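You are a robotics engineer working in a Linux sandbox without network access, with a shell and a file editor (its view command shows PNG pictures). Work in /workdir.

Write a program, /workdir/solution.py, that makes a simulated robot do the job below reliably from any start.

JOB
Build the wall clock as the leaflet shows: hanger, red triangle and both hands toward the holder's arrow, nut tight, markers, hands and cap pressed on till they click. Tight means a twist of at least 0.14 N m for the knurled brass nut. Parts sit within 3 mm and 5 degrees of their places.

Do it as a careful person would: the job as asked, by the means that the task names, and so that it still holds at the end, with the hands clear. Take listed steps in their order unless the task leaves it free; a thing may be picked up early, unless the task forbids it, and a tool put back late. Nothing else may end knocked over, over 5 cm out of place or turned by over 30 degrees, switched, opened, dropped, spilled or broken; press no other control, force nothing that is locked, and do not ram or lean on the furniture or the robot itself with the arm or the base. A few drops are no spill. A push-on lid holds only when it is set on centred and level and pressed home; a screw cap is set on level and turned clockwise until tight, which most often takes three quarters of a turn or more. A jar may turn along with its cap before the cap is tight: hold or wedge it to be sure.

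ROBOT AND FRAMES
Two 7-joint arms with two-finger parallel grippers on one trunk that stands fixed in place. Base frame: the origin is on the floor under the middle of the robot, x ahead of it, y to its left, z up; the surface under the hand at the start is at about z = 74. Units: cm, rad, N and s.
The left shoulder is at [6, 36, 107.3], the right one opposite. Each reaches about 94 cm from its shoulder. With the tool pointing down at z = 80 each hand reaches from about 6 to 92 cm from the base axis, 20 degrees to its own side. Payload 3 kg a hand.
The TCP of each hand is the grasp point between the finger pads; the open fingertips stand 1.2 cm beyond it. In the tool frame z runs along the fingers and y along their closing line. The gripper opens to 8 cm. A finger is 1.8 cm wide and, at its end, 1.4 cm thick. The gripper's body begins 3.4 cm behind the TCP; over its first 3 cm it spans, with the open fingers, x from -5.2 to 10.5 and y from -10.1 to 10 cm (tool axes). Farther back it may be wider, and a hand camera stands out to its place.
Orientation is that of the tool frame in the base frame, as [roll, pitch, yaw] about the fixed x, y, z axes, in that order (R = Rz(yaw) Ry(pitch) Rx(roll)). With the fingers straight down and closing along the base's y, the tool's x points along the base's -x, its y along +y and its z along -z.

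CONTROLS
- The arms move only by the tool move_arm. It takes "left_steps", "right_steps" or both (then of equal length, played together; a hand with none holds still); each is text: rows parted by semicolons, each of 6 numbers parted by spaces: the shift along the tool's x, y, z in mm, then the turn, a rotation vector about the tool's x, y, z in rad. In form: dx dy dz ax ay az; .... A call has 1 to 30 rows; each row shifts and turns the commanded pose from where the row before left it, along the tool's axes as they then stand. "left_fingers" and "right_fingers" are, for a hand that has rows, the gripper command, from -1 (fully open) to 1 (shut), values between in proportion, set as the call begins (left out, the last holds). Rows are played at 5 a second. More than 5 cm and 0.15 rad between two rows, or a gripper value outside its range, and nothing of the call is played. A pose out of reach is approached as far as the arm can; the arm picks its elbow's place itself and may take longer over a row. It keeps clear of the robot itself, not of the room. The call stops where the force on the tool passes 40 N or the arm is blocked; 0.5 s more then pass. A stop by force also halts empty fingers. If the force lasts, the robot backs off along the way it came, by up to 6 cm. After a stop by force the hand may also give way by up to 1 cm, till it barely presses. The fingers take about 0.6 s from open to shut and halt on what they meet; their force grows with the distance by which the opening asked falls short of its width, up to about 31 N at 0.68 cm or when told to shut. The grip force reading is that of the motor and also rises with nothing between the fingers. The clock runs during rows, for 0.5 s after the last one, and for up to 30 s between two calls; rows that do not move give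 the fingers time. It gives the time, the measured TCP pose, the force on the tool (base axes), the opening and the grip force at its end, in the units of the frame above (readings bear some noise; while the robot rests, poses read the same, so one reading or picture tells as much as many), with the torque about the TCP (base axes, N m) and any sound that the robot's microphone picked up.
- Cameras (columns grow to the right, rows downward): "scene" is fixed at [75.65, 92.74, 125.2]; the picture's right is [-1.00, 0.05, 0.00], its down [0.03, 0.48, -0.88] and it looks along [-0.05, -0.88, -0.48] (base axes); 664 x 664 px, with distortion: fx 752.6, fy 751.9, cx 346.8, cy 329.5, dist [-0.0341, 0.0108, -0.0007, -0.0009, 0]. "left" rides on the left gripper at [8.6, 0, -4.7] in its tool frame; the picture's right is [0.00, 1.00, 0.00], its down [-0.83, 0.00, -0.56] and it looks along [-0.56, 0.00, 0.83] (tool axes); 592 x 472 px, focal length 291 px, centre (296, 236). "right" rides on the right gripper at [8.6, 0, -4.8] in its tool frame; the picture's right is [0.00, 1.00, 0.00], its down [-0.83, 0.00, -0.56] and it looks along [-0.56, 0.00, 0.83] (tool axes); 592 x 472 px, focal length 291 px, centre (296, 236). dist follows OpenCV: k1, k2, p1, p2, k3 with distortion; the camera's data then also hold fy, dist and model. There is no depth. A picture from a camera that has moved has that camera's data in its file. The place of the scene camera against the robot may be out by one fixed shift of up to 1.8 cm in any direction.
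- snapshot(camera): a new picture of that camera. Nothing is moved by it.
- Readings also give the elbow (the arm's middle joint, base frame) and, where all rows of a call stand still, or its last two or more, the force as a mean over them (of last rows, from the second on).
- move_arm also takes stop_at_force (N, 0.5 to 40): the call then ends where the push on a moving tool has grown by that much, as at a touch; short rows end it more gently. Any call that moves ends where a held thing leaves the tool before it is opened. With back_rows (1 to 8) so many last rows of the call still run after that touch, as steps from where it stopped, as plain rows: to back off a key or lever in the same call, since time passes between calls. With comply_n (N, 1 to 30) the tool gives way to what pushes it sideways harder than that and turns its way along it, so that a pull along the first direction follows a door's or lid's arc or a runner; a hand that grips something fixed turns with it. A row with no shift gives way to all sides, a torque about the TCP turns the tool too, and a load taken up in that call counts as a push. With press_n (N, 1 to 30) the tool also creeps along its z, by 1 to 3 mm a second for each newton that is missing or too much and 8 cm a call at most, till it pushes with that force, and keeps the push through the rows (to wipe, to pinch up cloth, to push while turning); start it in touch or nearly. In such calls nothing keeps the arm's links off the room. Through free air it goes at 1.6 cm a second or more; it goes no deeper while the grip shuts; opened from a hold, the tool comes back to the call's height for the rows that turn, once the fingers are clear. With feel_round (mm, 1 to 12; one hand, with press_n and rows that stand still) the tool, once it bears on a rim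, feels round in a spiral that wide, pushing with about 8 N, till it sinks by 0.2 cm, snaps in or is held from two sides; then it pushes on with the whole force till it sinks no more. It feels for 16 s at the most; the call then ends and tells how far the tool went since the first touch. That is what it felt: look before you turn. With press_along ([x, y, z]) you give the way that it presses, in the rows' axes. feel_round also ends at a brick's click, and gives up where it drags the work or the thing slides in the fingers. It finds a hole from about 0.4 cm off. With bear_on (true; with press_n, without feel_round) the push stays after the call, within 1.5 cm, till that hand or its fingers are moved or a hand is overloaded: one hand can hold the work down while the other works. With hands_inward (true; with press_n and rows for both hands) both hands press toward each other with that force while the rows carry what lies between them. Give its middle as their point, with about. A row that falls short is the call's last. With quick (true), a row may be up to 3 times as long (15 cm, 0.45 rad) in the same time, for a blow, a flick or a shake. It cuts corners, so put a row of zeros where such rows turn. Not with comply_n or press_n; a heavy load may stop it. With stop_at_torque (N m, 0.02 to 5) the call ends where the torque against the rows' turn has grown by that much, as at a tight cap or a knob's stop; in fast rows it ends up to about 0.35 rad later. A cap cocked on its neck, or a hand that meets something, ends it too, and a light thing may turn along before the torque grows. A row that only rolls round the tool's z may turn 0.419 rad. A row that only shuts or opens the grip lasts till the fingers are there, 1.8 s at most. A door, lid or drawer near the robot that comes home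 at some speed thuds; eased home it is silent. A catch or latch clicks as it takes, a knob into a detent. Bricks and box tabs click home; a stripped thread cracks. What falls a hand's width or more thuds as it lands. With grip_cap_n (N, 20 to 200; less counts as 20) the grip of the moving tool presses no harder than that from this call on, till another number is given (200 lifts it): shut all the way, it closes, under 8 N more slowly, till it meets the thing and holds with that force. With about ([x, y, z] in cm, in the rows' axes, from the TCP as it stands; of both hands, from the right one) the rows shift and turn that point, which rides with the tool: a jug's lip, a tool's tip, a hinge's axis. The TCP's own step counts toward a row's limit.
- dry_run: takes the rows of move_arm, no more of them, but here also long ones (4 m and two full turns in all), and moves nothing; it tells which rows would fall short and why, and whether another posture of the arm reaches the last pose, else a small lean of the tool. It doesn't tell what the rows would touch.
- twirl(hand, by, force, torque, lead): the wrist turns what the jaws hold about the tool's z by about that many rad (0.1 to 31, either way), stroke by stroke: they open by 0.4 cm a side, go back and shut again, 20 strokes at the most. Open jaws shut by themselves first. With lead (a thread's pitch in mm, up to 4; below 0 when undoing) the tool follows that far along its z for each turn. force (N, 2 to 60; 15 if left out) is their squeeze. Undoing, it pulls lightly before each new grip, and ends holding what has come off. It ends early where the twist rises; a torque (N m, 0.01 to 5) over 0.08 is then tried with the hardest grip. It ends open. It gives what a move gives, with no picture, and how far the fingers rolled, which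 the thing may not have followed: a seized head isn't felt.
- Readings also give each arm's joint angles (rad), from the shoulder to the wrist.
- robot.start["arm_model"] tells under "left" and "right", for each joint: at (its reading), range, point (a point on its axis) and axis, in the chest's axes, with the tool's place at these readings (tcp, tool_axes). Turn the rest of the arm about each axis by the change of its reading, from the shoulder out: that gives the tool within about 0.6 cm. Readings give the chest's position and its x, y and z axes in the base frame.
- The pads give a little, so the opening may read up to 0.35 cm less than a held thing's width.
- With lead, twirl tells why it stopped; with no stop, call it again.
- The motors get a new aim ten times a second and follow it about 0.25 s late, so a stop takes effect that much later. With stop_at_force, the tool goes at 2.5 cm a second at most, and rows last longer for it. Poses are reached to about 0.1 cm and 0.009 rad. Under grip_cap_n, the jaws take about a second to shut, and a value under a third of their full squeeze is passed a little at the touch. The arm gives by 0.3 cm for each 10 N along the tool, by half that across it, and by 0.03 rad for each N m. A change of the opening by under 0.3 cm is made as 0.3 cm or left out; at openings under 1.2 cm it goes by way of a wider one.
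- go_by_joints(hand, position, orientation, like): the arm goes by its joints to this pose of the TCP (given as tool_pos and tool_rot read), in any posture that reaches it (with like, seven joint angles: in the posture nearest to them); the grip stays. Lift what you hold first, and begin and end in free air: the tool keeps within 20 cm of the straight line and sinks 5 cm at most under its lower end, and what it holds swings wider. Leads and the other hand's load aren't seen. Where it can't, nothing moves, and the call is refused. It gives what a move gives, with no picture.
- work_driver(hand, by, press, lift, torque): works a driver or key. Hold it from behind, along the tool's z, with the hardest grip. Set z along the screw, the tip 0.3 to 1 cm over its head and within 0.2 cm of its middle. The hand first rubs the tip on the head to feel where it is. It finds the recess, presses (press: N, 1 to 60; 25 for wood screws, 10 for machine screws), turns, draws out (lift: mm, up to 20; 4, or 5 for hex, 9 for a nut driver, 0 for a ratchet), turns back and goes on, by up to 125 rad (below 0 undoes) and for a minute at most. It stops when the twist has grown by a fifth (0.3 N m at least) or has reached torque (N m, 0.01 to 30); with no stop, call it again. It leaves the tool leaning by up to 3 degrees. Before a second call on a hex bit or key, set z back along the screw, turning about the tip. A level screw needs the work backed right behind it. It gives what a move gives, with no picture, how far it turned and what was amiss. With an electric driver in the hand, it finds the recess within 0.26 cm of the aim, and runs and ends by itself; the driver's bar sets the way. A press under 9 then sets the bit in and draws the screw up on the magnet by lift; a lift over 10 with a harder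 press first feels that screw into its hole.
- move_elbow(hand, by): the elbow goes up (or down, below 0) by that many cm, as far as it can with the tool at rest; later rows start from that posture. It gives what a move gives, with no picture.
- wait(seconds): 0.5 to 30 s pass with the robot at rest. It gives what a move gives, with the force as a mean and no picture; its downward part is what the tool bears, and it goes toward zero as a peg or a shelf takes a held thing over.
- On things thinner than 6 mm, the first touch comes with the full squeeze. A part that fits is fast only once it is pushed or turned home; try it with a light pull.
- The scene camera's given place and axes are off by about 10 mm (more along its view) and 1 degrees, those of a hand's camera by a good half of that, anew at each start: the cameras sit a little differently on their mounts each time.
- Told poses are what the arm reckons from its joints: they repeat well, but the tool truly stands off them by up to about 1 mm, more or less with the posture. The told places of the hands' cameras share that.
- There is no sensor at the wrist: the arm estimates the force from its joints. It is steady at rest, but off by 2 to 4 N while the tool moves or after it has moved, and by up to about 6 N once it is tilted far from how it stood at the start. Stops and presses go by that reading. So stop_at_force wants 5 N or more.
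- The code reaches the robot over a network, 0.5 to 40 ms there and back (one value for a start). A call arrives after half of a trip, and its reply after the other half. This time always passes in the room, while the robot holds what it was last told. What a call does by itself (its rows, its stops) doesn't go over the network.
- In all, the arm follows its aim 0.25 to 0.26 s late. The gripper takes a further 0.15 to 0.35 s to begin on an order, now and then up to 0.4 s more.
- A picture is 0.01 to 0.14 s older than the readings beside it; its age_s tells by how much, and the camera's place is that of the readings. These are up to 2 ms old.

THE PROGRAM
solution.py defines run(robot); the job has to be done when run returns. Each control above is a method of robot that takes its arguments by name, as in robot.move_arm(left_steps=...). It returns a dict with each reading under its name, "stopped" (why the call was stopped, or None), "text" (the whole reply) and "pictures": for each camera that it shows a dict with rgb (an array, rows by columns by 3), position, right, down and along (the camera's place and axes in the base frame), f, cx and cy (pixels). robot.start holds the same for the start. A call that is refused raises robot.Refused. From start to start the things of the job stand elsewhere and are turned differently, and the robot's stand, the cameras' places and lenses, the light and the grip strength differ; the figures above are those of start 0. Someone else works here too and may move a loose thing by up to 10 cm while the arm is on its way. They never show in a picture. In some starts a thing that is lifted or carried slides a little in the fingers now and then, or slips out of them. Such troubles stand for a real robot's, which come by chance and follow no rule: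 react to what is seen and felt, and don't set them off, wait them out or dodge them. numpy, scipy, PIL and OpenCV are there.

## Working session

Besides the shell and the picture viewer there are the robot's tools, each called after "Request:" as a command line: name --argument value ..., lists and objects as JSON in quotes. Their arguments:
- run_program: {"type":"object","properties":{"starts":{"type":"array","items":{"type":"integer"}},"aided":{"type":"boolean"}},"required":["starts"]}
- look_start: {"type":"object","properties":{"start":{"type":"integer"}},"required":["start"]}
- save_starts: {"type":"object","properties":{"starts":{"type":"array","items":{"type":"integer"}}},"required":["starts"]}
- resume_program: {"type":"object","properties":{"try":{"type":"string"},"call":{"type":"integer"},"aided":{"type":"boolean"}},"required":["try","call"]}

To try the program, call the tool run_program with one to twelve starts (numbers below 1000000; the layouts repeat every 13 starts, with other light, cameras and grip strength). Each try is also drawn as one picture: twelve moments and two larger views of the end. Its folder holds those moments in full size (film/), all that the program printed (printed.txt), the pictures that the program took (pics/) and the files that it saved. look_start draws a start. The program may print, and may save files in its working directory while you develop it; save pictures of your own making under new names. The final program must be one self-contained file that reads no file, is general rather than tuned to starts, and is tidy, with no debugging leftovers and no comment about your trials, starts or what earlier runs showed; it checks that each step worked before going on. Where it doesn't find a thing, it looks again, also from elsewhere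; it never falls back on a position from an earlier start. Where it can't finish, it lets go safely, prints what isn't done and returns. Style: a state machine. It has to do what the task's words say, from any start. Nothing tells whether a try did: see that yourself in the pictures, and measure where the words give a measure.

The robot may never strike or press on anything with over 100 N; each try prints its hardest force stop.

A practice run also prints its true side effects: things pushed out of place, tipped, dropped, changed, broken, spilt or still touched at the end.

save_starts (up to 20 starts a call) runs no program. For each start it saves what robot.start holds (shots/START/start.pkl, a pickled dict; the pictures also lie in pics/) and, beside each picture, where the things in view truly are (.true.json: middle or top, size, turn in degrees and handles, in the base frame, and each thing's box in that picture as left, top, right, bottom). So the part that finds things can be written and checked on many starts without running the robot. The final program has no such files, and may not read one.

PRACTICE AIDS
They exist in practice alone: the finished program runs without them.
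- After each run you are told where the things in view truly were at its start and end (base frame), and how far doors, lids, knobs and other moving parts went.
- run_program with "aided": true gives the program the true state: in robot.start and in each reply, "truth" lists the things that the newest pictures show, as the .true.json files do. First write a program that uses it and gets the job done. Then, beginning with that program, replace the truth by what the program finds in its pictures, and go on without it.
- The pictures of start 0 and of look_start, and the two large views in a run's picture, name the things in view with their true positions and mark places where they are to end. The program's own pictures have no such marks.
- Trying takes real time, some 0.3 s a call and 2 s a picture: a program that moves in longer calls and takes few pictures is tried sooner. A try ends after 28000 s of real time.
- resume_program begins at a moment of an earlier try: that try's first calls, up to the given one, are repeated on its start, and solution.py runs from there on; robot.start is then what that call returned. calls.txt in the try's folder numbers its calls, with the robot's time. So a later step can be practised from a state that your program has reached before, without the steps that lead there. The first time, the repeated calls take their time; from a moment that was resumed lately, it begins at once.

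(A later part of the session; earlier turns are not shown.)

```bash
cd /workdir && cat src/p1*.py src/p2*.py src/p4*.py
```

```text
"""Builds the wall clock kit with two arms, in the order of the leaflet.

The program is a state machine (class Job).  Every part is found in the hand cameras' pictures
by colour, measured by its edges, looked at again in the fingers and checked on its seat.

Units are cm, rad and N; the axes are the base's, with z counted from the table's top.  A thing's
pose is [x, y, z, tilt about x, tilt about y, yaw].  A hand's pose is [x, y, z, azimuth, lean,
roll]: its camera stands out toward the azimuth, and its fingers lean that way from straight down.
"""
from contextlib import suppress
from copy import copy
from dataclasses import dataclass
from enum import Enum
from itertools import islice, product

import cv2
import numpy as np
from numpy.lib.stride_tricks import sliding_window_view
from scipy.ndimage import gaussian_filter1d, maximum_filter1d
from scipy.optimize import least_squares
from scipy.spatial.transform import Rotation

# ----------------------------------------------------------------------------------- geometry

UP = np.array([0.0, 0.0, 1.0])
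TURN = 2 * np.pi


def rotation(*vector):
    return cv2.Rodrigues(np.array(vector, float))[0]


def heading(angle):
    return np.array([np.cos(angle), np.sin(angle), 0.0])


def bearing(vector):
    return np.arctan2(vector[1], vector[0])


def wrap(angle, period=TURN):
    return (angle + period / 2) % period - period / 2


def gap(a, b):
    """Distance between two places as seen from above."""
    return float(np.hypot(a[0] - b[0], a[1] - b[1]))


def level(place, yaw=0.0):
    """Pose of a thing that stands level."""
    return np.array([place[0], place[1], place[2], 0.0, 0.0, yaw])


def thing_axes(pose):
    return rotation(pose[3], pose[4], 0) @ rotation(0, 0, pose[5])


def thing_pose(place, axes):
    hinge = np.cross(UP, axes[:, 2])
    size = np.linalg.norm(hinge)
    tilt = hinge * np.arctan2(size, axes[2, 2]) / size if size > 1e-9 else np.zeros(3)
    return np.r_[place, tilt[:2], bearing(rotation(*-tilt) @ axes[:, 0])]


def tilt_of(pose):
    return float(np.hypot(pose[3], pose[4]))


def on(pose, points):
    """Base frame places of points given in a thing's own frame."""
    return np.asarray(points, float) @ thing_axes(pose).T + pose[:3]


def hand_axes(azimuth, lean=0.0, roll=0.0):
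    return (rotation(0, 0, azimuth) @ np.diag([1.0, -1.0, -1.0])
            @ rotation(0, lean, 0) @ rotation(roll, 0, 0))


def attitude(axes):
    """Azimuth, lean and roll of a hand's axes."""
    return np.array([bearing(axes[:, 0]), np.arcsin(axes[2, 0]), np.arctan2(-axes[2, 1], -axes[2, 2])])


def hand_pose(place, azimuth, lean=0.0, point=(0, 0, 0), roll=0.0):
    """The pose that brings a point of the tool frame to a place."""
    return np.r_[np.asarray(place[:3]) - hand_axes(azimuth, lean, roll) @ point, azimuth, lean, roll]


def moved(pose, shift=(0, 0, 0), up=0.0):
    return np.r_[pose[:3] + shift + up * UP, pose[3:]]


# ------------------------------------------------------------------------- outlines of things

# An edge lies between two faces, given by the elevations of their normals in degrees.  It
# counts where it stands against the background; a crease also where both faces are in view.
FOOT, BRIM = (-90, 0), (0, 90)
TOP, UNDERSIDE = (90, 90), (-90, -90)


class Shape:
    """The edges of a thing in its own frame.  Level edges run counter-clockwise."""

    def __init__(self, tint=None, lid=0.0):
        self.tint = tint
        self.lid = lid                # radius of a disc round the origin that hides what is under it
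        self.points = np.zeros((0, 3))
        self.tangents = np.zeros((0, 3))
        self.normals = np.zeros((0, 2, 3))
        self.creases = np.zeros(0, bool)
        self.walls = []

    def _add(self, points, tangents, faces, crease):
        rise = np.radians(faces)[None, :, None]
        normals = np.cos(rise) * np.cross(tangents, UP)[:, None] + np.sin(rise) * UP
        self.points = np.vstack([self.points, points])
        self.tangents = np.vstack([self.tangents, tangents])
        self.normals = np.vstack([self.normals, normals])
        self.creases = np.r_[self.creases, np.full(len(points), crease or faces[0] == faces[1])]
        return self

    def ring(self, radius, z, faces=TOP, centre=(0, 0), count=32, crease=False):
        angle = np.arange(count) * TURN / count
        cos, sin, zero = np.cos(angle), np.sin(angle), np.zeros(count)
        points = np.c_[centre[0] + radius * cos, centre[1] + radius * sin, zero + z]
        return self._add(points, np.c_[-sin, cos, zero], faces, crease)

    def line(self, start, end, z, faces=TOP, count=12):
        start, end = np.r_[start, z], np.r_[end, z]
        share = 0.05 + 0.9 * (np.arange(count)[:, None] + 0.5) / count
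        along = (end - start) / np.linalg.norm(end - start)
        return self._add(start + share * (end - start), np.tile(along, (count, 1)), faces, False)

    def polygon(self, corners, z, faces=TOP, count=12):
        for start, end in zip(corners, corners[1:] + corners[:1]):
            self.line(start, end, z, faces, count)
        return self

    def wall(self, radius, low, high, count=5):
        """The two flanks of a cylinder round the z axis."""
        self.walls.append((radius, low + (high - low) * (np.arange(count) + 0.5) / count))
        return self

    def stud(self, profile, creases=False):
        """A convex turned body; the profile lists (radius, z) from its foot to its top."""
        steps = np.diff(profile, axis=0)
        rises = [-90, *np.degrees(np.arctan2(-steps[:, 0], steps[:, 1])), 90]
        for k, (radius, z) in enumerate(profile):
            self.ring(radius, z, (rises[k], rises[k + 1]), crease=creases)
        return self.wall(*profile[0], profile[1][1])

    def disc(self, radius, height):
        return self.ring(radius, height).ring(radius, 0, UNDERSIDE)

    def tube(self, radius, height, bore):
        return self.stud([(radius, 0), (radius, height)], True).disc(bore, height)

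    def outline(self, eye):
        """Points and tangents of the edges that an eye sees, all in the thing's frame."""
        facing = (self.normals * (eye - self.points)[:, None]).sum(2) > 0
        seen = (facing[:, 0] != facing[:, 1]) | (facing[:, 0] & self.creases)
        points, tangents = [self.points[seen]], [self.tangents[seen]]
        away = np.hypot(eye[0], eye[1])
        for radius, heights in self.walls:
            if away > radius + 0.15 * abs(eye[2]):
                for sign in (1, -1):
                    flank = heading(bearing(eye) + sign * np.arccos(radius / away))
                    points.append(radius * flank + heights[:, None] * UP)
                    tangents.append(np.tile(UP, (len(heights), 1)))
        points, tangents = np.vstack(points), np.vstack(tangents)
        if self.lid and eye[2] > 0:
            crossing = points + (eye - points) * points[:, 2:] / (points[:, 2:] - eye[2])
            seen = (points[:, 2] >= 0) | (np.linalg.norm(crossing, axis=1) > self.lid)
            points, tangents = points[seen], tangents[seen]
        return points, tangents


def rectangle(length, width):
    x, y = length / 2, width / 2
    return [(x, -y), (x, y), (-x, y), (-x, -y)]


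def circle(radius, z=0.0, count=24):
    return np.array([radius * heading(k * TURN / count) + z * UP for k in range(count)])


# ------------------------------------------------------------------------------------- vision

CAMERA = np.array([8.6, 0.0, -4.72])                      # nominal mount, in the tool frame
CAMERA_AXES = rotation(0, -0.5974, 0) @ rotation(0, 0, np.pi / 2)
PAD_EDGES = [((0.709, 0.75, 1.094), (0.709, 0.25, 1.094)),            # y counts from the pad's face
             ((0.915, 0.94, -0.35), (0.915, 0.94, 0.65)),
             ((-0.65, 0.801, -0.613), (0.6, 0.801, -0.613)),
             ((-0.863, 0.25, -0.559), (-0.863, 0.65, -0.559))]

# Hue (degrees), saturation and brightness, once the table has been made neutral and 1 bright.
COLOURS = {
    "wood": ((18, 52), (0.24, 1.0), (0.45, 9)),
    "red": ((-22, 14), (0.3, 1.0), (0.3, 9)),
    "orange": ((12, 31), (0.62, 1.0), (0.3, 9)),
    "brass": ((31, 56), (0.56, 1.0), (0.25, 9)),
    "steel": ((-999, 999), (0.0, 0.3), (0.4, 1.5)),
    "white": ((-999, 999), (0.0, 0.2), (0.75, 9)),
    "black": ((-999, 999), (0.0, 0.45), (0.0, 0.5)),
    "blue": ((175, 270), (0.25, 1.0), (0.1, 9)),
}


def likeness(rgb, colour):
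    """How much each pixel is of a colour, from 0 to 1."""
    hue, saturation, value = np.moveaxis(cv2.cvtColor(rgb, cv2.COLOR_RGB2HSV), -1, 0)
    channels = ((hue + 60) % 360 - 60, saturation, value)
    share = 1.0
    for x, (low, high), soft in zip(channels, COLOURS[colour], (5, 0.08, 0.15)):
        share = share * np.clip(1 + np.minimum(x - low, high - x) / soft, 0, 1)
    return share.astype(np.float32)


def table_colour(rgb):
    """The colour of the table, which fills most of an overview."""
    pixels = rgb[:280:3, ::3].reshape(-1, 3).astype(np.float32) + 1
    colour = np.median(pixels, 0)
    for _ in range(3):
        stray = np.ptp(pixels / colour, axis=1) + 0.3 * np.abs((pixels / colour).mean(1) - 1)
        colour = np.median(pixels[stray < np.median(stray)], 0)
    return colour.astype(np.float32)


class View:
    """A hand camera's picture, with the camera's place corrected by its mount error."""

    def __init__(self, picture, shift, hand, opening, white, mount):
        self.rgb, self.white = np.asarray(picture["rgb"], np.float32) / white, white
        self.hand, self.opening = hand, opening
        self.focal = picture["f"]
        self.centre = np.array([picture["cx"], picture["cy"]]) - 0.5
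        self.told_eye = picture["position"] + shift
        u, _, vt = np.linalg.svd(np.array([picture["right"], picture["down"], picture["along"]]).T)
        self.told_axes = u @ vt
        self.offset = (self.told_eye - hand[:3]) @ hand_axes(*hand[3:])
        self.set_mount(mount)
        self.free = self._beside_fingers()

    def set_mount(self, mount):
        self.eye = self.told_eye + self.told_axes @ mount[:3]
        self.axes = self.told_axes @ rotation(*mount[3:6])

    def _beside_fingers(self):
        free = np.zeros(self.rgb.shape[:2], np.uint8)
        free[3:(432 if self.opening > 3.5 else -3), 3:-3] = 1
        pad = [(x, y, z) for x in (-1.0, 1.0) for y in (0.03, 1.5) for z in (-0.7, 1.25)]
        link = [(x, y, z) for x in (-1.2, 1.3) for y, z in ((0.2, -0.5), (1.5, -0.3), (1.5, -3.4), (4.0, -3.4))]
        return self._blanked(free, [self.from_tool((np.array(body) + [0, self.opening / 2, 0]) * [1, side, 1])
                                    for side in (1, -1) for body in (pad, link)])

    def _blanked(self, free, bodies):
        for corners in bodies:
            cv2.fillConvexPoly(free, cv2.convexHull(np.round(self.project(corners)).astype(np.int32)), 0)
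        return free

    def without(self, bodies):
        """The same view, blind to some convex bodies that are given by their corners."""
        view = copy(self)
        view.free = self._blanked(self.free.copy(), bodies)
        return view

    def from_tool(self, points):
        """Base frame places of tool frame points, as the told camera place has them."""
        return (np.asarray(points) - self.offset) @ CAMERA_AXES @ self.told_axes.T + self.told_eye

    def project(self, points):
        seen = (points - self.eye) @ self.axes
        return seen[..., :2] / np.maximum(seen[..., 2:], 0.1) * self.focal + self.centre

    def cast(self, pixel, z):
        """Where the ray of a pixel meets a level plane."""
        ray = self.axes @ np.r_[(pixel - self.centre) / self.focal, 1.0]
        return self.eye + ray * (z - self.eye[2]) / ray[2]

    def middle(self, z):
        """The middle of what a view straight down shows beyond the fingers, at a height."""
        return self.cast(self.centre - [0, 50], z)

    def scale(self, place):
        """Pixels per cm at a place."""
        return self.focal / max((place[:3] - self.eye) @ self.axes[:, 2], 1.0)

    def sample(self, pixels, image=None):
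        pixels = np.asarray(pixels, np.float32)
        return cv2.remap(self.rgb if image is None else image, pixels, None, cv2.INTER_LINEAR)

    def sees(self, pixels):
        return self.sample(pixels[None], self.free)[0] > 0 if len(pixels) else np.zeros(0, bool)

    def share(self, points, colour):
        """How much the points that are in view are of a colour."""
        pixels = self.project(np.asarray(points))
        pixels = pixels[self.sees(pixels)]
        return float(likeness(self.sample(pixels[None]), colour).mean()) if len(pixels) else 0.0

    def across(self, points, tangents):
        """Pixels of edge points, and the picture's directions across the edges."""
        pixels = self.project(points)
        along = self.project(points + 0.01 * tangents) - pixels
        normals = np.c_[-along[:, 1], along[:, 0]]
        return pixels, normals / np.maximum(np.linalg.norm(normals, axis=1, keepdims=True), 1e-9)

    def edges(self, pixels, normals, reach, tint=None):
        """The strongest edge within reach of each pixel, and whether there is one."""
        steps = np.arange(-reach - 2, reach + 2.01, 0.5)
        along = np.c_[normals[:, 1], -normals[:, 0]][:, None]
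        line = pixels[:, None] + steps[None, :, None] * normals[:, None]
        profile = sum(self.sample(line + k * along) for k in (-0.8, 0, 0.8)) / 3
        slope = 2 * gaussian_filter1d(profile, 1.5, axis=1, order=1)
        strength = np.linalg.norm(slope, axis=2) if tint is None else -slope @ np.array(tint)
        best = np.argmax(strength[:, 4:-4], 1) + 4
        before, peak, after = (strength[np.arange(len(best)), best + k] for k in (-1, 0, 1))
        bend = np.minimum(before - 2 * peak + after, -1e-9)
        found = (peak >= before) & (peak >= after) & (peak > 0.025)
        offset = steps[best] + 0.25 * np.clip((before - after) / bend, -1, 1)
        return pixels + offset[:, None] * normals, found


def visible_outline(view, shape, pose):
    """A shape's edge points that the view shows: in its frame, as pixels, and their normals."""
    axes = thing_axes(pose)
    points, tangents = shape.outline((view.eye - pose[:3]) @ axes)
    pixels, normals = view.across(points @ axes.T + pose[:3], tangents @ axes.T)
    seen = view.sees(pixels)
    return points[seen], pixels[seen], normals[seen]


def level_grid(middle, span, cell):
    grid = np.arange(-span, span + 1) * cell
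    return np.dstack([*np.meshgrid(middle[0] + grid, middle[1] + grid), np.full((len(grid),) * 2, middle[2])])


def match(view, colour, patch, near, radius, yaws=(0.0,), cell=0.25, rim=0.75):
    """Where a level patch of a colour, set off from what is round it, fits best.

    Returns the pose and a score from 0 (no contrast) to 1.
    """
    half = int((np.linalg.norm(patch, axis=1).max() + rim) / cell) + 1
    plane = level_grid(near, int(radius / cell) + half, cell)
    pixels = view.project(plane)
    plan = likeness(view.sample(pixels), colour) * view.sample(pixels, view.free)
    brush = cv2.getStructuringElement(cv2.MORPH_ELLIPSE, (2 * round(rim / cell) + 1,) * 2)
    best = (level(near), -1.0)
    for yaw in yaws:
        inside = np.zeros((2 * half + 1,) * 2, np.float32)
        corners = np.array(patch)[:, :2] @ rotation(0, 0, yaw)[:2, :2].T / cell + half
        cv2.fillPoly(inside, [np.round(16 * corners).astype(np.int32)], 1.0, shift=4)
        around = cv2.dilate(inside, brush) - inside
        scores = cv2.matchTemplate(plan, inside / inside.sum() - around / around.sum(), cv2.TM_CCORR)
        _, score, _, (column, row) = cv2.minMaxLoc(scores)
        if score > best[1]:
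            best = (level(plane[row + half, column + half], yaw), score)
    return best


def slopes(rgb, blur):
    """How steeply the colour changes along each of eight directions."""
    dy, dx = np.gradient(cv2.GaussianBlur(rgb, (0, 0), blur), axis=(0, 1))
    return np.array([np.linalg.norm(dx * np.cos(a) + dy * np.sin(a), axis=2) for a in np.arange(8) * np.pi / 8])


def paler(rgb, width):
    """How much each pixel belongs to a narrow thing that is paler than its ground, from 0 to 1."""
    pale = cv2.GaussianBlur(rgb.min(2), (0, 0), 0.8) + 0.02
    ground = cv2.morphologyEx(pale, cv2.MORPH_OPEN, np.ones((width, width), np.uint8))
    return np.clip((pale / ground - 1.1) / 0.15, 0, 1)


class Plan:
    """A view laid on a level plane, for trying a part's outline at all shifts at once."""

    def __init__(self, view, part, middle, reach, cell, extent):
        self.eye, self.part, self.middle, self.cell, self.extent = view.eye, part, middle, cell, extent
        self.margin = int((1.5 * extent + 1.5) / cell)
        pixels = view.project(level_grid(middle, reach + self.margin, cell))
        rgb, free = view.sample(pixels), view.sample(pixels, view.free).astype(np.float32)
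        sharp = slopes(rgb, 0.8)
        edges = np.clip(1.6 * (sharp - np.maximum(np.roll(sharp, 4, 0), slopes(rgb, 2.5))) / (sharp + 0.012), 0, 1)
        colour = likeness(rgb, part.colour) * (paler(rgb, int(2.5 / cell)) if part.colour == "white" else 1)
        maps = np.array([*(edges * free), colour * free, free], np.float32)
        self.maps = sliding_window_view(maps, (2 * reach + 1,) * 2, axis=(1, 2))

    def laid(self, points):
        share = (self.middle[2] - self.eye[2]) / (points[:, 2:] - self.eye[2])
        return (self.eye + share * (points - self.eye) - self.middle)[:, :2] / self.cell + self.margin

    def means(self, layers, spots, groups):
        """For each group of spots, and each shift, the mean of a map under them."""
        columns, rows = np.clip(np.round(spots).astype(int), 0, 2 * self.margin).T
        total, seen = (np.tensordot(groups.astype(np.float32), self.maps[k, rows, columns], 1) for k in (layers, -1))
        return total / np.maximum(seen, 0.7 * groups.sum(1, dtype=np.float32)[:, None, None])

    def scores(self, pose):
        """The colour and the edges of all directions have to fit; one straight edge is no sign."""
        points, tangents = self.part.shape.outline((self.eye - pose[:3]) @ thing_axes(pose))
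        near, skin = points[:, 0] <= self.extent, self.part.skin[self.part.skin[:, 0] <= self.extent]
        spots = self.laid(on(pose, points[near]))
        along = self.laid(on(pose, (points + 0.01 * tangents)[near])) - spots
        across = np.round(np.arctan2(along[:, 0], -along[:, 1]) * 8 / np.pi).astype(int) % 8
        halves = (across - np.arange(0, 8, 2)[:, None]) % 8 < 4
        edges = self.means(across, spots, halves[halves.sum(1) > 5]).min(0, initial=len(points) > 10)
        colour = self.means(-2, self.laid(on(pose, skin)), np.ones((1, len(skin))))[0]
        return edges * np.minimum(1, 1.4 * colour)


def rank(views, part, poses, radius, extent=None):
    """Shifts each of some poses near each other, by up to a radius, to where its edges and colour fit best.

    What stands out farther than extent is left out.  Returns (pose, score from 0 to 1), the best first.
    """
    middle = np.mean([on(pose, part.skin).mean(0) for pose in poses], 0)
    cell = 1 / min(views[0].scale(middle), 16)
    reach = int(radius / cell) + 1
    plans = [Plan(view, part, middle, reach, cell, extent or part.extent + 0.05) for view in views]
    found = []
    for pose in poses:
        _, score, _, corner = cv2.minMaxLoc(np.mean([plan.scores(pose) for plan in plans], 0))
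        found.append((moved(pose, np.r_[(np.array(corner) - reach) * cell, 0]), score))
    return sorted(found, key=lambda candidate: -candidate[1])


def scan(views, part, poses, radius):
    return rank(views, part, poses, radius)[0]


def snap(view, shape, pose, radius):
    """Shifts a pose, by up to a radius, to where its outline lies on the most edges."""
    _, pixels, normals = visible_outline(view, shape, pose)
    if len(pixels) < 8:
        return pose
    smooth = cv2.GaussianBlur(view.rgb, (0, 0), 0.8)
    reach = max(2, int(radius * view.scale(pose)))
    shifts = np.mgrid[-reach:reach + 1, -reach:reach + 1].reshape(2, -1).T
    shifts = shifts[np.linalg.norm(shifts, axis=1) <= reach]
    spots = pixels[None] + shifts[:, None]
    slope = view.sample(spots + 0.7 * normals, smooth) - view.sample(spots - 0.7 * normals, smooth)
    score = np.sqrt(np.linalg.norm(slope, axis=2)).mean(1)
    return moved(pose, view.cast(view.project(pose[:3]) + shifts[np.argmax(score)], pose[2]) - pose[:3])


def softened(misses, width):
    """Misses shrunk beyond a width, so that stray edges weigh little in a least squares fit."""
    return np.sign(misses) * width * np.sqrt(np.log1p((misses / width) ** 2))


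def fit(views, shape, pose, spread, reach=(4, 2.5, 1.5, 1.5)):
    """Lays a shape's outline on the edges in some views.

    spread tells how far each number of the pose may be off (0 holds it).  Returns the pose
    and the share of the outline that was found.
    """
    start, spread = np.array(pose, float), np.array(spread, float)
    loose = spread > 0
    numbers, support = start.copy(), 0.0
    for pixels_off in reach:
        sightings, expected = [], 0
        for view in views:
            points, pixels, normals = visible_outline(view, shape, numbers)
            if len(points):
                grain = max(1.0, view.scale(start) / 20)      # from close by, half a millimetre counts as a pixel
                edge, found = view.edges(pixels, normals, pixels_off * grain, shape.tint)
                sightings.append((view, points[found], edge[found], normals[found] / grain))
                expected += len(points)
        if sum(len(sighting[1]) for sighting in sightings) < 10:
            return start, 0.0

        def misses(change):
            numbers[loose] = start[loose] + change * spread[loose]
            off = np.concatenate([((view.project(on(numbers, points)) - edge) * normals).sum(1)
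                                  for view, points, edge, normals in sightings])
            return np.r_[softened(off, max(0.7, pixels_off / 2.5)), change]

        result = least_squares(misses, (numbers - start)[loose] / spread[loose], xtol=1e-4, ftol=1e-4)
        support = np.count_nonzero(np.abs(misses(result.x)[:-loose.sum()]) < 0.73) / expected
    return numbers, support
```

```bash
cd /workdir && cat src/p5*.py src/dev.py tmp/drop.py tmp/ed.py tmp/h.py tmp/st.sh
```

```text
# ----------------------------------------------------------------------------- finding things

HALF_TURN = np.radians(np.arange(-90, 90, 3))
ROUGH = (8, 5, 3, 2)                                      # edge reaches from a coarse match on


def find_board(view, face, near, radius, heights=(0.0,)):
    """A wooden board with its top at the height of near; its yaw is known up to half a turn."""
    pose, score = max((match(view, "wood", face, near[:3] + height * UP, radius, HALF_TURN)
                       for height in heights), key=lambda found: found[1])
    pose, support = fit([view], Shape(WARM).polygon(face, 0, count=20), pose,
                        (1, 1, 0.05 + np.ptp(heights), 0, 0, 0.1), (5, 3, 2))
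    return pose if score > 0.7 and support > 0.6 else None


def find_holder(view, near, radius):
    """The holder, with its x along the arrow, in the view of a camera not yet calibrated."""
    pose = find_board(view, HOLDER_FACE, near, radius, heights=(-2, -1, 0, 1, 2))
    if pose is None:
        return None
    for candidate in (pose, pose + [0, 0, 0, 0, 0, np.pi]):
        if view.share(on(candidate, ARROW), "red") > 0.3:
            return level(candidate, wrap(candidate[5]))
    return None


def find_dial(view, near, radius):
    """The dial without markers, its face at about the height of near."""
    pose, score = match(view, "blue", circle(DIAL_RADIUS), near, radius, rim=1.0)
    if score < 0.3:
        return None
    pose = snap(view, Shape().ring(DIAL_RADIUS, 0, count=90), pose, 2.0)
    rings = np.vstack([HOLES[k] + circle(0.75) for k in GOLD_HOLES])
    triangle = np.array([(4.7, 0.5, 0), (4.7, -0.5, 0), (4.7, 0, 0), (5.2, 0, 0), (5.7, 0, 0)])
    poses = [level(pose, yaw) for yaw in np.radians(np.arange(-180, 180, 1.5))]
    pose = max(poses, key=lambda p: view.share(on(p, rings), "wood") + view.share(on(p, triangle), "red"))
    pose, support = fit([view], dial_shape(bare=True), pose, (1, 1, 1, 0.01, 0.01, 0.1), (2.5, 2, 1.5, 1.5))
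    return pose if support > 0.5 and view.share(on(pose, triangle), "red") > 0.2 else None


def find_movement(view, near, radius):
    """Roughly where the movement stands on its foot, at the height of near."""
    pose, score = match(view, "black", MOVEMENT_FACE, near[:3] + 1.6 * UP, radius, HALF_TURN[15:45], 0.15, 0.9)
    pose = snap(view, CASE, moved(pose, up=-1.6), 1.2)
    pose, support = fit([view], CASE, pose, (1, 1, 0.3, 0, 0, 0.3), ROUGH)
    return pose if score > 0.5 and support > 0.5 else None


def face_hanger(views, pose):
    """Turns the movement's pose by quarter turns till its x points at the hanger."""
    poses = [pose + [0, 0, 0, 0, 0, k * np.pi / 2] for k in range(4)]
    evidence = []
    for candidate in poses:
        seen = []
        for view in views:
            _, pixels, normals = visible_outline(view, HANGER, candidate)
            steps = np.arange(-3, 3.1, 0.5)[None, :, None] * normals[:, None]
            if len(pixels):
                profile = view.sample(pixels[:, None] + steps, cv2.GaussianBlur(view.rgb, (0, 0), 1.0))
                seen.extend(np.linalg.norm(profile[:, 3:] - profile[:, :-3], axis=2).max(1))
        evidence.append(np.percentile(seen, 40) if seen else 0.0)
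    runner_up, best = np.argsort(evidence)[-2:]
    return poses[best] if evidence[best] > 1.6 * evidence[runner_up] else None


def find_stock(view, tray, near, radius):
    """A tray's pose, and by kind the poses of the parts that wait in their places on it."""
    pose = find_board(view, rectangle(*tray.size), near, radius)
    if pose is None:
        return None
    ways = []
    for way in (pose, pose + [0, 0, 0, 0, 0, np.pi]):
        found = {part: [scan([view], part, [level(place, way[5])], 0.4) for place in on(way, part.slots)]
                 for part in SMALL_PARTS if part.tray is tray}
        ways.append((way, {part: [p for p, score in own if score > 0.25] for part, own in found.items()}))
    return max(ways, key=lambda way: sum(map(len, way[1].values())))


def resting_poses(part, place, fine=False):
    """The ways in which a part can lie on level ground, with its middle over a place."""
    spins = np.arange(0, TURN, 0.07 if fine else 0.2)
    poses = [level(place)] if part.pin else []            # with its pin in a hole
    for tilt in part.rests:
        if np.sin(tilt) < 0.1:
            turns = [(spin, 0) for spin in spins] if part.blade else [(0, 0)]
        elif part.body:
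            turns = [(way, spin) for way in np.arange(0, TURN, np.pi / 4) for spin in np.arange(24) * TURN / 24]
        else:
            turns = [(way, spin * np.pi / 2) for way in np.arange(0, TURN, np.pi / (24 if fine else 12))
                     for spin in ((1, -1) if part.blade else (0,))]
        for way, spin in turns:
            axes = rotation(0, 0, way) @ rotation(0, tilt, 0) @ rotation(0, 0, spin)
            middle = axes[:, 2] * min(part.height, MOVEMENT_TOP) / 2
            poses.append(thing_pose(place[:3] - [middle[0], middle[1], (part.hull @ axes[2]).min()], axes))
    return poses


def turned_over(part, pose):
    return thing_pose(on(pose, part.height * UP), thing_axes(pose) @ rotation(FLIPPED, 0, 0))


def swivelled(part, pose, hinge):
    """The poses to which a part may slide between pads that close along a hinge."""
    pinch = on(pose, (part.height - part.bite / 2) * UP)
    tips = [rotation(*angle * hinge) for angle in np.linspace(-0.36, 0.36, 13 if part.body else 7)]
    return [thing_pose(pinch + tip @ (pose[:3] - pinch), tip @ thing_axes(pose) @ rotation(0, 0, turn))
            for tip in tips for turn in np.linspace(-0.6, 0.6, 31)]


def measure(views, part, pose):
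    """Measures a part that may have slid.  It tilts only if the edges ask for it; one view can't tell its height."""
    rise, turn = 0.3 * (len(views) > 1), 0.15 * bool(part.blade)
    best, support = fit(views, part.shape, pose, (0.08, 0.08, rise / 3, 0, 0, turn / 3), (3, 2, 1.5))
    margin = 0.1 if gap(best, pose) < 0.15 else 0.0
    starts = [pose, snap(views[0], part.shape, pose, 0.7)]
    if part.blade:
        starts.append(scan(views, part, swivelled(part, pose, hand_axes(*views[0].hand[3:])[:, 1]), 0.5)[0])
    for start in starts:
        other, share = fit(views, part.shape, start, (0.3, 0.3, rise, 0.15, 0.15, turn), ROUGH)
        if share > support + margin:
            best, support, margin = other, share, 0.0
    return best, support


def points_so(views, part, pose):
    """The share of a clock hand's blade that is seen where a pose has it; its hub alone fits any turn."""
    return fit(views, part.pointer, pose, (0.02, 0.02, 0, 0, 0, 0.005), (1.5,))[1] if part.pointer else 1.0


def find_on_seat(views, part, seat, anyhow=False):
    """A part's pose on its seat; with anyhow also where it has stuck on its way there, or turned far."""
    heights = np.arange(0, part.entry + 0.1, 0.15) if anyhow else part.resting + np.array([0, 0.15, 0.3])
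    turns = [0] if not part.blade else np.arange(-31, 32) * 0.1 if anyhow else np.arange(-12, 13) * 0.04
    pose, score = scan(views, part, [seat + [0, 0, height, 0, 0, turn] for height in heights for turn in turns], 0.1)
    pose, support = fit(views, part.shape, pose, (0.05, 0.05, 0.15, 0.05, 0.05, 0.1 * bool(part.blade)))
    return pose if score > 0.2 and support > 0.45 and points_so(views, part, pose) > 0.5 else None


def finger_edges(opening):
    """Points and tangents, in the tool frame, on the edges of the dark finger pads."""
    share = np.linspace(0, 1, 6)[:, None]
    points, tangents = [], []
    for side in (1, -1):
        for start, end in np.array(PAD_EDGES) + [0, opening / 2, 0]:
            points.append((start + share * (end - start)) * [1, side, 1])
            tangents.append(np.tile((end - start) * [side, 1, side], (len(share), 1)))
    return np.vstack(points), np.vstack(tangents)


def calibrate(views, holder, mount):
    """Finds a camera's mount error, and the holder's pose, from the holder's and the pads' edges.

    Returns both, and the share of those edges that they explain.
    """
    numbers, offset = np.r_[mount, holder], np.mean([view.offset for view in views], 0)
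    for view in views:
        view.offset = offset
    for holder_reach, pad_reach in ((3, 0), (1.6, 0), (0.8, 0), (0.3, 0), (0.2, 10), (0.2, 5), (0.15, 3), (0.15, 2)):
        sightings, expected = [], 0
        for view in views:
            view.set_mount(numbers)
            points, pixels, normals = visible_outline(view, HOLDER, numbers[6:])
            reach = max(2.0, holder_reach * view.scale(numbers[6:]))
            if len(points):
                edge, found = view.edges(pixels, normals, reach, WARM)
                sightings.append((view, True, points[found], edge[found], normals[found], reach))
                expected += len(points)
            if pad_reach:
                points, tangents = finger_edges(view.opening)
                points, ahead = view.from_tool(points), view.from_tool(points + tangents)
                pixels, normals = view.across(points, ahead - points)
                edge, found = view.edges(pixels, normals, pad_reach, DARK)
                sightings.append((view, False, points[found], edge[found], normals[found], pad_reach))
                expected += len(points)

        def misses(trial):
            parts = []
            for view, of_holder, points, edge, normals, reach in sightings:
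                view.set_mount(trial)
                off = ((view.project(on(trial[6:], points) if of_holder else points) - edge) * normals).sum(1)
                parts.append(softened(off * (0.5 if of_holder else 1.0), max(0.3, reach / 7)))
            return np.concatenate(parts)

        numbers = least_squares(misses, numbers, x_scale=[1, 1, 1, 0.03, 0.03, 0.03] * 2, ftol=1e-5).x
    return numbers[:6], numbers[6:], np.count_nonzero(np.abs(misses(numbers)) < 0.45) / expected




# ============================================================ development harness
import pickle, base64, traceback, sys
np.set_printoptions(precision=2, suppress=True, linewidth=200)
_LOG = open('log.txt', 'w')
_N = {'calls': 0, 'pics': 0, 'truth': None}
_print = print
_SEEN = {}
VERBOSE = False
def HOOK(job, name): return None
def log(*a):
    _LOG.write(' '.join(str(x) for x in a) + '\n'); _LOG.flush()
def print(*a):
    log('PRINT', *a); _print(*[str(x)[:150] for x in a])
def _deg(p): return np.r_[p[:3], np.degrees(p[3:])]
class _Robot:
    def __init__(s, r): s.r = r; s.start = r.start; s.Refused = r.Refused; s.last = r.start
    def move_arm(s, **k):
        r = s.r.move_arm(**k); _N['calls'] += 1; s.last = r
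        o = {a: (np.round(b, 2) if not isinstance(b, str) else b) for a, b in k.items() if not a.endswith('steps') and a != 'press_along'}
        for h in ('left', 'right'):
            if h + '_steps' in k:
                log('   #%d' % _N['calls'], h[0], k[h + '_steps'].count(';') + 1, np.array(r[h + '_tool_pos']) - 74 * UP, 'F', np.array(r[h + '_wrist_force']), 'tz', r[h + '_wrist_torque'][2], 'op', r[h + '_opening'], r[h + '_grasp_force'],
                    *['%s=%s' % (a.replace('_fingers', ''), b) for a, b in o.items()], *(['STOP ' + r['stopped'][:130]] if r['stopped'] else []), *(['HEARD ' + str(r['heard'])] if r.get('heard') else []),
                    *[str(v) for a, v in r.items() if 'first touch' in a], *(['Q', np.round(r[h + '_joint angles'], 1)] if abs(r[h + '_joint angles'][2]) > 1 or 'short' in r['text'] else []), *['SHORT ' + l[:110] for l in r['text'].split('\n') if 'short' in l][:1])
        return r
    def snapshot(s, **k):
        r = s.r.snapshot(**k); _N['calls'] += 1; _N['truth'] = r.get('truth'); return r
    def __getattr__(s, n):
        def f(**k):
            _N['calls'] += 1
            try: r = getattr(s.r, n)(**k)
            except s.Refused as e: log('   REFUSED', n, str(e)[:200]); raise
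            log('   #%d' % _N['calls'], n, r['text'][:170] if n == 'dry_run' else (r['stopped'], k['hand'], np.round(r[k['hand'] + '_joint angles'], 1))); return r
        return f
_follow = Link.follow
def follow(self, paths, *a, **k):
    r = _follow(self, paths, *a, **k)
    if len(paths) == 1 and k.get('step', 9) < 0.9:
        for arm, ps in paths.items(): log('      err', _deg(arm.pose - ps[-1]))
    return r
Link.follow = follow
_look = Arm.look
def look(self):
    v = _look(self); _N['pics'] += 1; v.n = _N['pics']
    d = dict(v.__dict__); d['rgb'] = np.round(v.rgb * v.white).astype(np.uint8); d['truth'] = _N['truth']; d.pop('free')
    ok, d['rgb'] = cv2.imencode('.png', d['rgb'][..., ::-1])
    pickle.dump(d, open('v%03d.pkl' % v.n, 'wb'))
    log('   LOOK v%03d' % v.n, self.side, _deg(v.hand))
    for t in _N['truth'] or []:
        L = _SEEN.setdefault(t['name'], [])
        if not any(np.linalg.norm(np.subtract(c, t['centre'])) < 0.6 for c in L):
            if v.n > 23 or L and 'marker' not in t['name']: log('   MOVED', t['name'], t['centre'], t['yaw'], t['tilt'])
            L.append(t['centre'])
    return v
Arm.look = look
_fit = fit
_FITS = []
def fit(views, shape, pose, spread, *a, **k):
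    p, s = _fit(views, shape, pose, spread, *a, **k)
    who = sys._getframe(1).f_code.co_name
    _FITS.append(([v.n for v in views], who, shape.__dict__, p))
    t = ''
    if _N['truth']:
        T = min(_N['truth'], key=lambda t: gap(t['centre'], p))
        if gap(T['centre'], p) < 1.5: t = 'T %s %s %s %s' % (T['name'].split()[-1], T['centre'], T['yaw'], T['tilt'])
    if who != 'measure':
        log('   FIT', who, [v.n for v in views], _deg(p), 'd', _deg(p - pose), '%.2f' % s, t)
    return p, s
def _T(p):
    if not _N['truth']: return ''
    T = min(_N['truth'], key=lambda t: gap(t['centre'], p))
    return 'T %s %s %s %s' % (T['name'].split()[-1], T['centre'], T['yaw'], T['tilt']) if gap(T['centre'], p) < 2.5 else ''
_measure = measure
def measure(views, part, pose):
    p, s = _measure(views, part, pose); log('   MEAS', [v.n for v in views], _deg(p), 'd', _deg(p - pose), '%.2f' % s, _T(p)); return p, s
_scan = scan
def scan(views, part, poses, radius):
    p, s = _scan(views, part, poses, radius); who = sys._getframe(1).f_code.co_name
    if who != 'find_stock' and (radius < 3 or s > 0.15): log('   SCAN', who, [v.n for v in views], _deg(p), '%.2f' % s, _T(p))
    return p, s
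_choose = choose_grasp
def choose_grasp(room, arms, part, pose, seats, tried):
    import time; t = time.process_time()
    g = _choose(room, arms, part, pose, seats, tried)
    if g is None: log('   GRASP none'); return g
    log('   GRASP', g.hold.arm.side, _deg(g.hand), 'lean after %.2f' % g.hold.lean, 'w', g.hold.width, g.opening, g.way, 'cpu %.1f' % (time.process_time() - t)); return g
_cal = calibrate
def calibrate(*a):
    m, h, s = _cal(*a); log('   CAL', _deg(m), _deg(h), '%.2f' % s); return m, h, s
def _wrap(name):
    f = getattr(Job, name)
    def g(self):
        log('STATE', name, self.step.name, 'call', _N['calls'], 't', self.link.reply['t'])
        r, rep = self.link.robot, self.link.reply
        self.link.robot = None; self.link.reply = {k: v for k, v in rep.items() if k not in ('pictures', 'truth', 'arm_model')}
        import io
        class P(pickle.Pickler):
            def persistent_id(s, o):
                if isinstance(o, (Part, Tray)): return ('part', o.name)
                if isinstance(o, State): return ('state', o.name)
                if isinstance(o, type) and o.__name__ in ('Job', 'Arm', 'Link', 'Hold', 'Step', 'Bench', 'Cradle', 'Grasp'): return ('cls', o.__name__)
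        b = io.BytesIO()
        try:
            P(b).dump((name, dict(_N, truth=None), self)); open('state%04d.pkl' % _N['calls'], 'wb').write(b.getvalue())
        except Exception as e: log('nopickle', e)
        self.link.robot, self.link.reply = r, rep
        if _N['calls'] > 2400: log('PRINT LIMIT'); return State.DONE
        if STOP and STOP in name + ' ' + self.step.name: return State.DONE
        try: return HOOK(self, name) or f(self)
        except (ValueError, cv2.error): log('PRINT Error', traceback.format_exc()); raise
    setattr(Job, name, g)
for _s in State:
    if _s.value not in ('done', 'next_step'): _wrap(_s.value)
def run(robot):
    import io
    r = _Robot(robot)
    try:
        if RESUMES and robot.start['t'] > 1:
            global STOP
            STOP, RESUME = RESUMES[min(RESUMES, key=lambda t: abs(t - robot.start['t']))]
            class U(pickle.Unpickler):
                def persistent_load(s, i):
                    if i[0] == 'part': return [p for p in globals().values() if isinstance(p, (Part, Tray)) and p.name == i[1]][0]
                    return State[i[1]] if i[0] == 'state' else globals()[i[1]]
            name, n, job = U(io.BytesIO(base64.b64decode(RESUME))).load()
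            _N.update(n); fresh = Job(r)
            for k, v in fresh.__dict__.items(): job.__dict__.setdefault(k, v)
            job.link.robot = r; job.run(State(name))
        else: Job(r).run()
    except Exception:
        log(traceback.format_exc()); _print(traceback.format_exc()[-600:])
    pickle.dump(_FITS, open('fits.pkl', 'wb'))
_DROPS = {'movement': 1, 'red spacer': 1, 'washer': 1, 'nut': 1, 'gold marker': 2, 'white marker': 3, 'hour hand': 1, 'minute hand': 1, 'cap': 1}
def HOOK(job, name):
    step = job.step
    if name == 'carry_part' and not getattr(step, 'dropped', 0):
        step.dropped = 1
        done = job.__dict__.setdefault('drops', {})
        if done.get(step.name, 0) >= _DROPS[step.name]: return None
        done[step.name] = done.get(step.name, 0) + 1
        rng = np.random.default_rng(int(abs(job.link.reply['t'] * 100)))
        hold, room = job.hold, job.bench.room()
        for hole, hand in islice(placements(room, hold, job.seats()), 1):
            step.hole, step.azimuth = hole, hand[3]
            way = low_route(room, hold, job.aim(step.part.entry + 2))
            k = rng.integers(2, len(way))
            hold.arm.go(*way[:k], step=2.5, rest=0)
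            log('PRINT INJECT', step.name, k, len(way), _deg(hold.pose))
            hold.arm.open(hold.width + 1.0)
            raise Trouble('injected drop')
    if name == 'recover' and step.troubles > PATIENCE and step.part in (GOLD, WHITE, HOUR, MINUTE):
        log('PRINT SKIPPED', step.name)
        for arm in job.arms: arm.withdraw()
        job.hold = None
        return State.DONE
def sub(f,a,b,n=1):
    import glob
    f=glob.glob('/workdir/src/'+f+'*.py')[0]
    s=open(f).read(); assert a in s,(f,a); open(f,'w').write(s.replace(a,b) if n==0 else s.replace(a,b,n))
def between(f,a,b,new):
    import glob
    f=glob.glob('/workdir/src/'+f+'*.py')[0]
    s=open(f).read(); i=s.index(a); j=s.index(b,i+1) if b else len(s); open(f,'w').write(s[:i]+new+s[j:])
import glob,pickle,sys,time,types
import numpy as np, cv2
np.set_printoptions(precision=3,suppress=True,linewidth=170)
NF=globals().get('NF',9)
SRC=''.join(open(f).read() for f in sorted(glob.glob('/workdir/src/p*.py'))[:NF])
exec(compile(SRC,'clock','exec'))
def old(f,white=None,mount=np.zeros(6)):
    d=pickle.load(open(f,'rb')); h=d['cam']; L=d['last']
    if white is None: white=table_colour(d['pic']['rgb'])
    v=View(d['pic'],None,L[h+'_opening'],white,mount); v.truth={t['name']:t for t in d.get('truth',[])}; v.white=white; v.d=d
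    return v
def draw(v,items,crop=None,S=2,mask=False,gain=1.):
    im=np.clip(v.rgb*130*gain,0,255)
    if mask: im=im*(0.6+.4*v.free[...,None])+[0,60,0]*(1-v.free[...,None])
    im=cv2.resize(im.astype(np.uint8),None,fx=S,fy=S,interpolation=cv2.INTER_CUBIC)
    for sh,p in items:
        _,px,_=visible_outline(v,sh,p)
        for q in px: cv2.circle(im,tuple(np.round(((q+.5)*S-.5)*4).astype(int)),4,(0,255,0),-1,cv2.LINE_AA,2)
    if crop is not None:
        c=(v.project(crop[0][:3])*S).astype(int); r=int(crop[1]*S); im=cv2.copyMakeBorder(im,2000,2000,2000,2000,0)[2000+c[1]-r:2000+c[1]+r,2000+c[0]-r:2000+c[0]+r]
    return im
def save(ims,cols,f='/workdir/tmp/a.png'):
    H=max(i.shape[0] for i in ims);W=max(i.shape[1] for i in ims); rows=(len(ims)+cols-1)//cols
    M=np.zeros((rows*H,cols*W,3),np.uint8)
    for k,i in enumerate(ims): M[k//cols*H:k//cols*H+i.shape[0],k%cols*W:k%cols*W+i.shape[1]]=i
    cv2.imwrite(f,M[...,::-1])
def rdir(run):
    a=str(run).split('.'); return sorted(glob.glob('/workdir/runs/%03d_%s'%(int(a[0]),'start'+a[1] if a[1:] else '*')))[0]
def ld(run,n):
    d=pickle.load(open(rdir(run)+'/v%03d.pkl'%n,'rb'))
    v=View.__new__(View); v.__dict__.update(d); v.rgb=cv2.imdecode(d['rgb'],1)[...,::-1].astype(np.float32)/v.white; v.offset=(v.told_eye-v.hand[:3])@hand_axes(*v.hand[3:]); v.free=v._beside_fingers(); return v
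def fits(run):
    out=[]
    for ns,who,sd,p in pickle.load(open(rdir(run)+'/fits.pkl','rb')):
        s=Shape(); s.__dict__.update(sd); out.append((ns,who,s,p))
    return out
def deg(p): return np.r_[p[:3],np.degrees(p[3:])]
def pfit(views,make,par,pose,spread,pspread,reach=(3,2,1.5,1.5),frozen=False):
    """fit shape parameters as well"""
    par=np.array(par,float); pose=np.array(pose,float); sp=np.r_[spread,pspread]; lo=sp>0; x0=np.r_[pose,par]; x=x0.copy()
    for r in reach:
        S=[]; sh=make(*x[6:])
        for v in views:
            axes=thing_axes(x[:6]); eye=(v.eye-x[:3])@axes
            pts,tan=sh.outline(eye); px,n=v.across(on(x[:6],pts),tan@axes.T); ok=v.sees(px)
            e,f=v.edges(px,n,r,sh.tint); S.append((v,eye,ok&f,e,n,len(pts)))
        def res(c):
            x[lo]=x0[lo]+c*sp[lo]; sh=make(*x[6:]); o=[]
            for v,eye,ok,e,n,L in S:
                pts,_=sh.outline(eye)
                o.append(((v.project(on(x[:6],pts))-e)*n).sum(1)[ok] if len(pts)==L else np.zeros(ok.sum()))
            return np.r_[softened(np.concatenate(o),0.7),c]
        R=least_squares(res,(x-x0)[lo]/sp[lo]); m=res(R.x)
    return x[:6],x[6:],np.sqrt((m**2).mean()),len(m)
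def state(run,call=None,view=None):
    """the pickled job at a call (or the last one before a view was taken)"""
    import io,re
    if view is not None:
        for l in open(rdir(run)+'/log.txt'):
            m=re.match(r'STATE.* call (\d+)',l)
            if m: call=int(m[1])
            if 'LOOK v%03d'%view in l: break
    class U(pickle.Unpickler):
        def persistent_load(s,i):
            if i[0]=='part': return [p for p in globals().values() if isinstance(p,(Part,Tray)) and p.name==i[1]][0]
            return State[i[1]] if i[0]=='state' else globals()[i[1]]
    return U(open(rdir(run)+'/state%04d.pkl'%call,'rb')).load()[2]
#!/bin/bash
# st.sh run  : states and prints of a run
for d in /workdir/runs/$1*; do echo "== $d $(grep STATE $d/log.txt | tail -1)"; grep -n "PRINT\|Error\|SHORT\|thud\|left the" $d/log.txt | cut -c1-${2:-170}; done
```

```bash
cd /workdir && cat tmp/ep.py; python tmp/ep.py 57.34 1072 1500 | cut -c1-190 | head -120
```

```text
# ep.py run from-line to-line : episode summary
import sys,re,glob
a=sys.argv[1].split('.'); L=open(glob.glob('/workdir/runs/%03d_start%s'%(int(a[0]),a[1]))[0]+'/log.txt').read().split('\n')
lo,hi=int(sys.argv[2]),int(sys.argv[3]); best=None; out=[]
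def sq(s): return re.sub(r' +',' ',s).replace('[ ','[').replace(' ]',']').strip()
def flush():
    global best
    if best and best[0]>0.55: out.append(best[1])
    best=None
for i in range(lo,min(hi,len(L))):
    l=L[i]
    if l.startswith('   MEAS') and L[i+1].startswith('   SCAN examine'):
        s=float(re.search(r'\] (\d\.\d\d)',l)[1]); sc=re.search(r'\] (\d\.\d\d)',L[i+1])[1]
        if not best or s>best[0]: best=(s,'  '+sq(re.sub(r' d \[[^\]]*\]','',l))+' sc '+sc)
        continue
    if 'LOOK' in l or l.startswith('STATE'): flush()
    if re.search('^STATE (pick|drag|tip|lay|fit|find)|PRINT|MOVED|GRASP|FIT pick|STOP stopped.*(40|left the)|HEARD.*thud',l):
        out.append(('%d '%(i+1) if l.startswith('STATE') else '  ')+sq(re.sub(r' d \[[^\]]*\]| t [\d.]+$| cpu.*','',l))[:150])
print('\n'.join(out))
  PRINT white marker: injected drop
  MOVED small white marker [79.0, 18.8, 79.0] -108.0 90
1090 STATE find_part white marker call 638
  GRASP left [65.93 -11.9 3.12 -43.74 20.05 -0.] lean after 0.35 w 1.3 2.6 [0. 0. 2.]
1100 STATE pick_part white marker call 644
  FIT pick_part [156] [66.07 -11.91 1.48 0. 0. -73.74] 0.78 T marker [66.1, -11.9, 75.6] -74.0 0
  FIT pick_part [156, 157] [66.08 -11.92 1.48 0. 0. -73.74] 0.81 T marker [66.1, -11.9, 75.6] -74.0 0
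  PRINT INJECT white marker 19 22 [76.41 18.09 7.93 0.31 -0.14 -45.32]
  PRINT white marker: injected drop
1118 STATE find_part white marker call 654
  MOVED small white marker [76.4, 18.1, 79.2] -45.0 0
  GRASP left [76.46 18.51 5.83 74.93 -51.64 -0.09] lean after 2.24 w 1.3 2.6 [0. 0. 2.]
  MEAS [160, 161] [76.35 18.09 5.79 -0. 179.94 0.] 0.88 T marker [76.4, 18.1, 79.2] -45.0 0 sc 0.79
1143 STATE pick_part white marker call 666
  FIT pick_part [162] [76.38 18.13 5.81 -0. 179.94 0.] 0.61 T marker [76.4, 18.1, 79.2] -45.0 0
  PRINT white marker: the white marker is no longer where it was
1151 STATE find_part white marker call 669
  GRASP left [76.14 18.48 5.83 119.94 -51.69 -0.08] lean after 2.24 w 1.3 2.6 [0. 0. 2.]
  MEAS [165, 166] [76.35 18.1 5.79 -0. 179.94 0.] 0.86 T marker [76.4, 18.1, 79.2] -45.0 0 sc 0.74
1175 STATE pick_part white marker call 681
  FIT pick_part [167] [76.38 18.22 5.8 -0. 179.94 0.] 0.60 T marker [76.4, 18.1, 79.2] -45.0 0
  PRINT white marker: the white marker is no longer where it was
1183 STATE find_part white marker call 684
  MEAS [170, 171] [76.34 18.1 5.78 -0. 179.94 0.] 0.88 T marker [76.4, 18.1, 79.2] -45.0 0 sc 0.77
  MEAS [177, 178] [76.33 18.1 5.78 -0. 179.94 0.] 0.88 T marker [76.4, 18.1, 79.2] -45.0 0 sc 0.76
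  MEAS [184, 185] [76.36 18.11 5.82 -0. 179.94 0.] 0.86 T marker [76.4, 18.1, 79.2] -45.0 0 sc 0.73
  GRASP left [76.12 17.97 5.97 210.01 -27.64 0.03] lean after 2.66 w 1.3 2.6 [0. 0. 2.]
1263 STATE pick_part white marker call 736
  FIT pick_part [190] [76.44 18.15 5.81 -0. 179.94 0.] 0.78 T marker [76.4, 18.1, 79.2] -45.0 0
  FIT pick_part [190, 191] [76.37 18.1 5.86 -0. 179.94 0.] 0.70 T marker [76.4, 18.1, 79.2] -45.0 0
1275 STATE lay_down white marker call 743
1282 STATE find_part white marker call 748
  MOVED small white marker [59.7, 33.4, 74.7] -150.0 90
  GRASP left [60.2 32.65 1.46 120. 41.87 -0.] lean after -0.84 w 1.3 2.6 [0. 0. 2.]
  MEAS [193, 194] [59.67 33.57 0.68 77.94 45. -60.] 0.82 T marker [59.7, 33.4, 74.7] -150.0 90 sc 0.55
1301 STATE pick_part white marker call 756
  FIT pick_part [195] [59.69 33.56 0.66 77.94 45. -60.] 0.74 T marker [59.7, 33.4, 74.7] -150.0 90
  FIT pick_part [195, 196] [59.68 33.57 0.68 77.94 45. -60.] 0.80 T marker [59.7, 33.4, 74.7] -150.0 90
1315 STATE lay_down white marker call 764
1322 STATE find_part white marker call 769
  MOVED small white marker [60.9, 33.5, 74.7] -62.0 90
  GRASP left [61.3 33.78 1.3 30. 6.26 -0.] lean after 1.68 w 1.3 2.6 [0. 0. 2.]
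  MEAS [198, 199] [60.76 33.46 0.67 -45. 77.94 30.] 0.83 T marker [60.9, 33.5, 74.7] -62.0 90 sc 0.50
1342 STATE pick_part white marker call 778
  FIT pick_part [200] [60.75 33.43 0.66 -45. 77.94 30.] 0.86 T marker [60.9, 33.5, 74.7] -62.0 90
  FIT pick_part [200, 201] [60.76 33.45 0.68 -45. 77.94 30.] 0.88 T marker [60.9, 33.5, 74.7] -62.0 90
1356 STATE lay_down white marker call 786
1363 STATE find_part white marker call 791
  MEAS [203, 204] [59.8 33.51 0.72 -77.94 -45. 120.] 0.71 T marker [59.7, 33.6, 74.7] 28.0 90 sc 0.47
  MEAS [208, 209] [59.77 33.45 0.68 -77.94 -45. 120.] 0.79 T marker [59.7, 33.6, 74.7] 28.0 90 sc 0.50
  GRASP left [59.43 33.97 1.71 121.8 10.11 -10.16] lean after 1.75 w 1.3 1.9 [0. 0. 2.]
  MEAS [213, 214] [59.79 33.49 0.66 -77.94 -45. 120.] 0.79 T marker [59.7, 33.6, 74.7] 28.0 90 sc 0.48
1422 STATE pick_part white marker call 824
  FIT pick_part [215] [59.82 33.5 0.66 -77.94 -45. 120.] 0.81 T marker [59.7, 33.6, 74.7] 28.0 90
  FIT pick_part [215, 216] [59.81 33.5 0.69 -77.94 -45. 120.] 0.86 T marker [59.7, 33.6, 74.7] 28.0 90
1436 STATE lay_down white marker call 832
1443 STATE find_part white marker call 837
  MEAS [218, 219] [60.53 32.94 0.68 -45. 77.94 30.] 0.89 T marker [60.7, 33.0, 74.7] -61.0 90 sc 0.60
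  MEAS [223, 224] [60.54 32.95 0.67 -45. 77.94 30.] 0.89 T marker [60.7, 33.0, 74.7] -61.0 90 sc 0.57
  MEAS [228, 229] [60.53 32.96 0.69 -45. 77.94 30.] 0.87 T marker [60.7, 33.0, 74.7] -61.0 90 sc 0.56
1496 STATE drag_part white marker call 865
```

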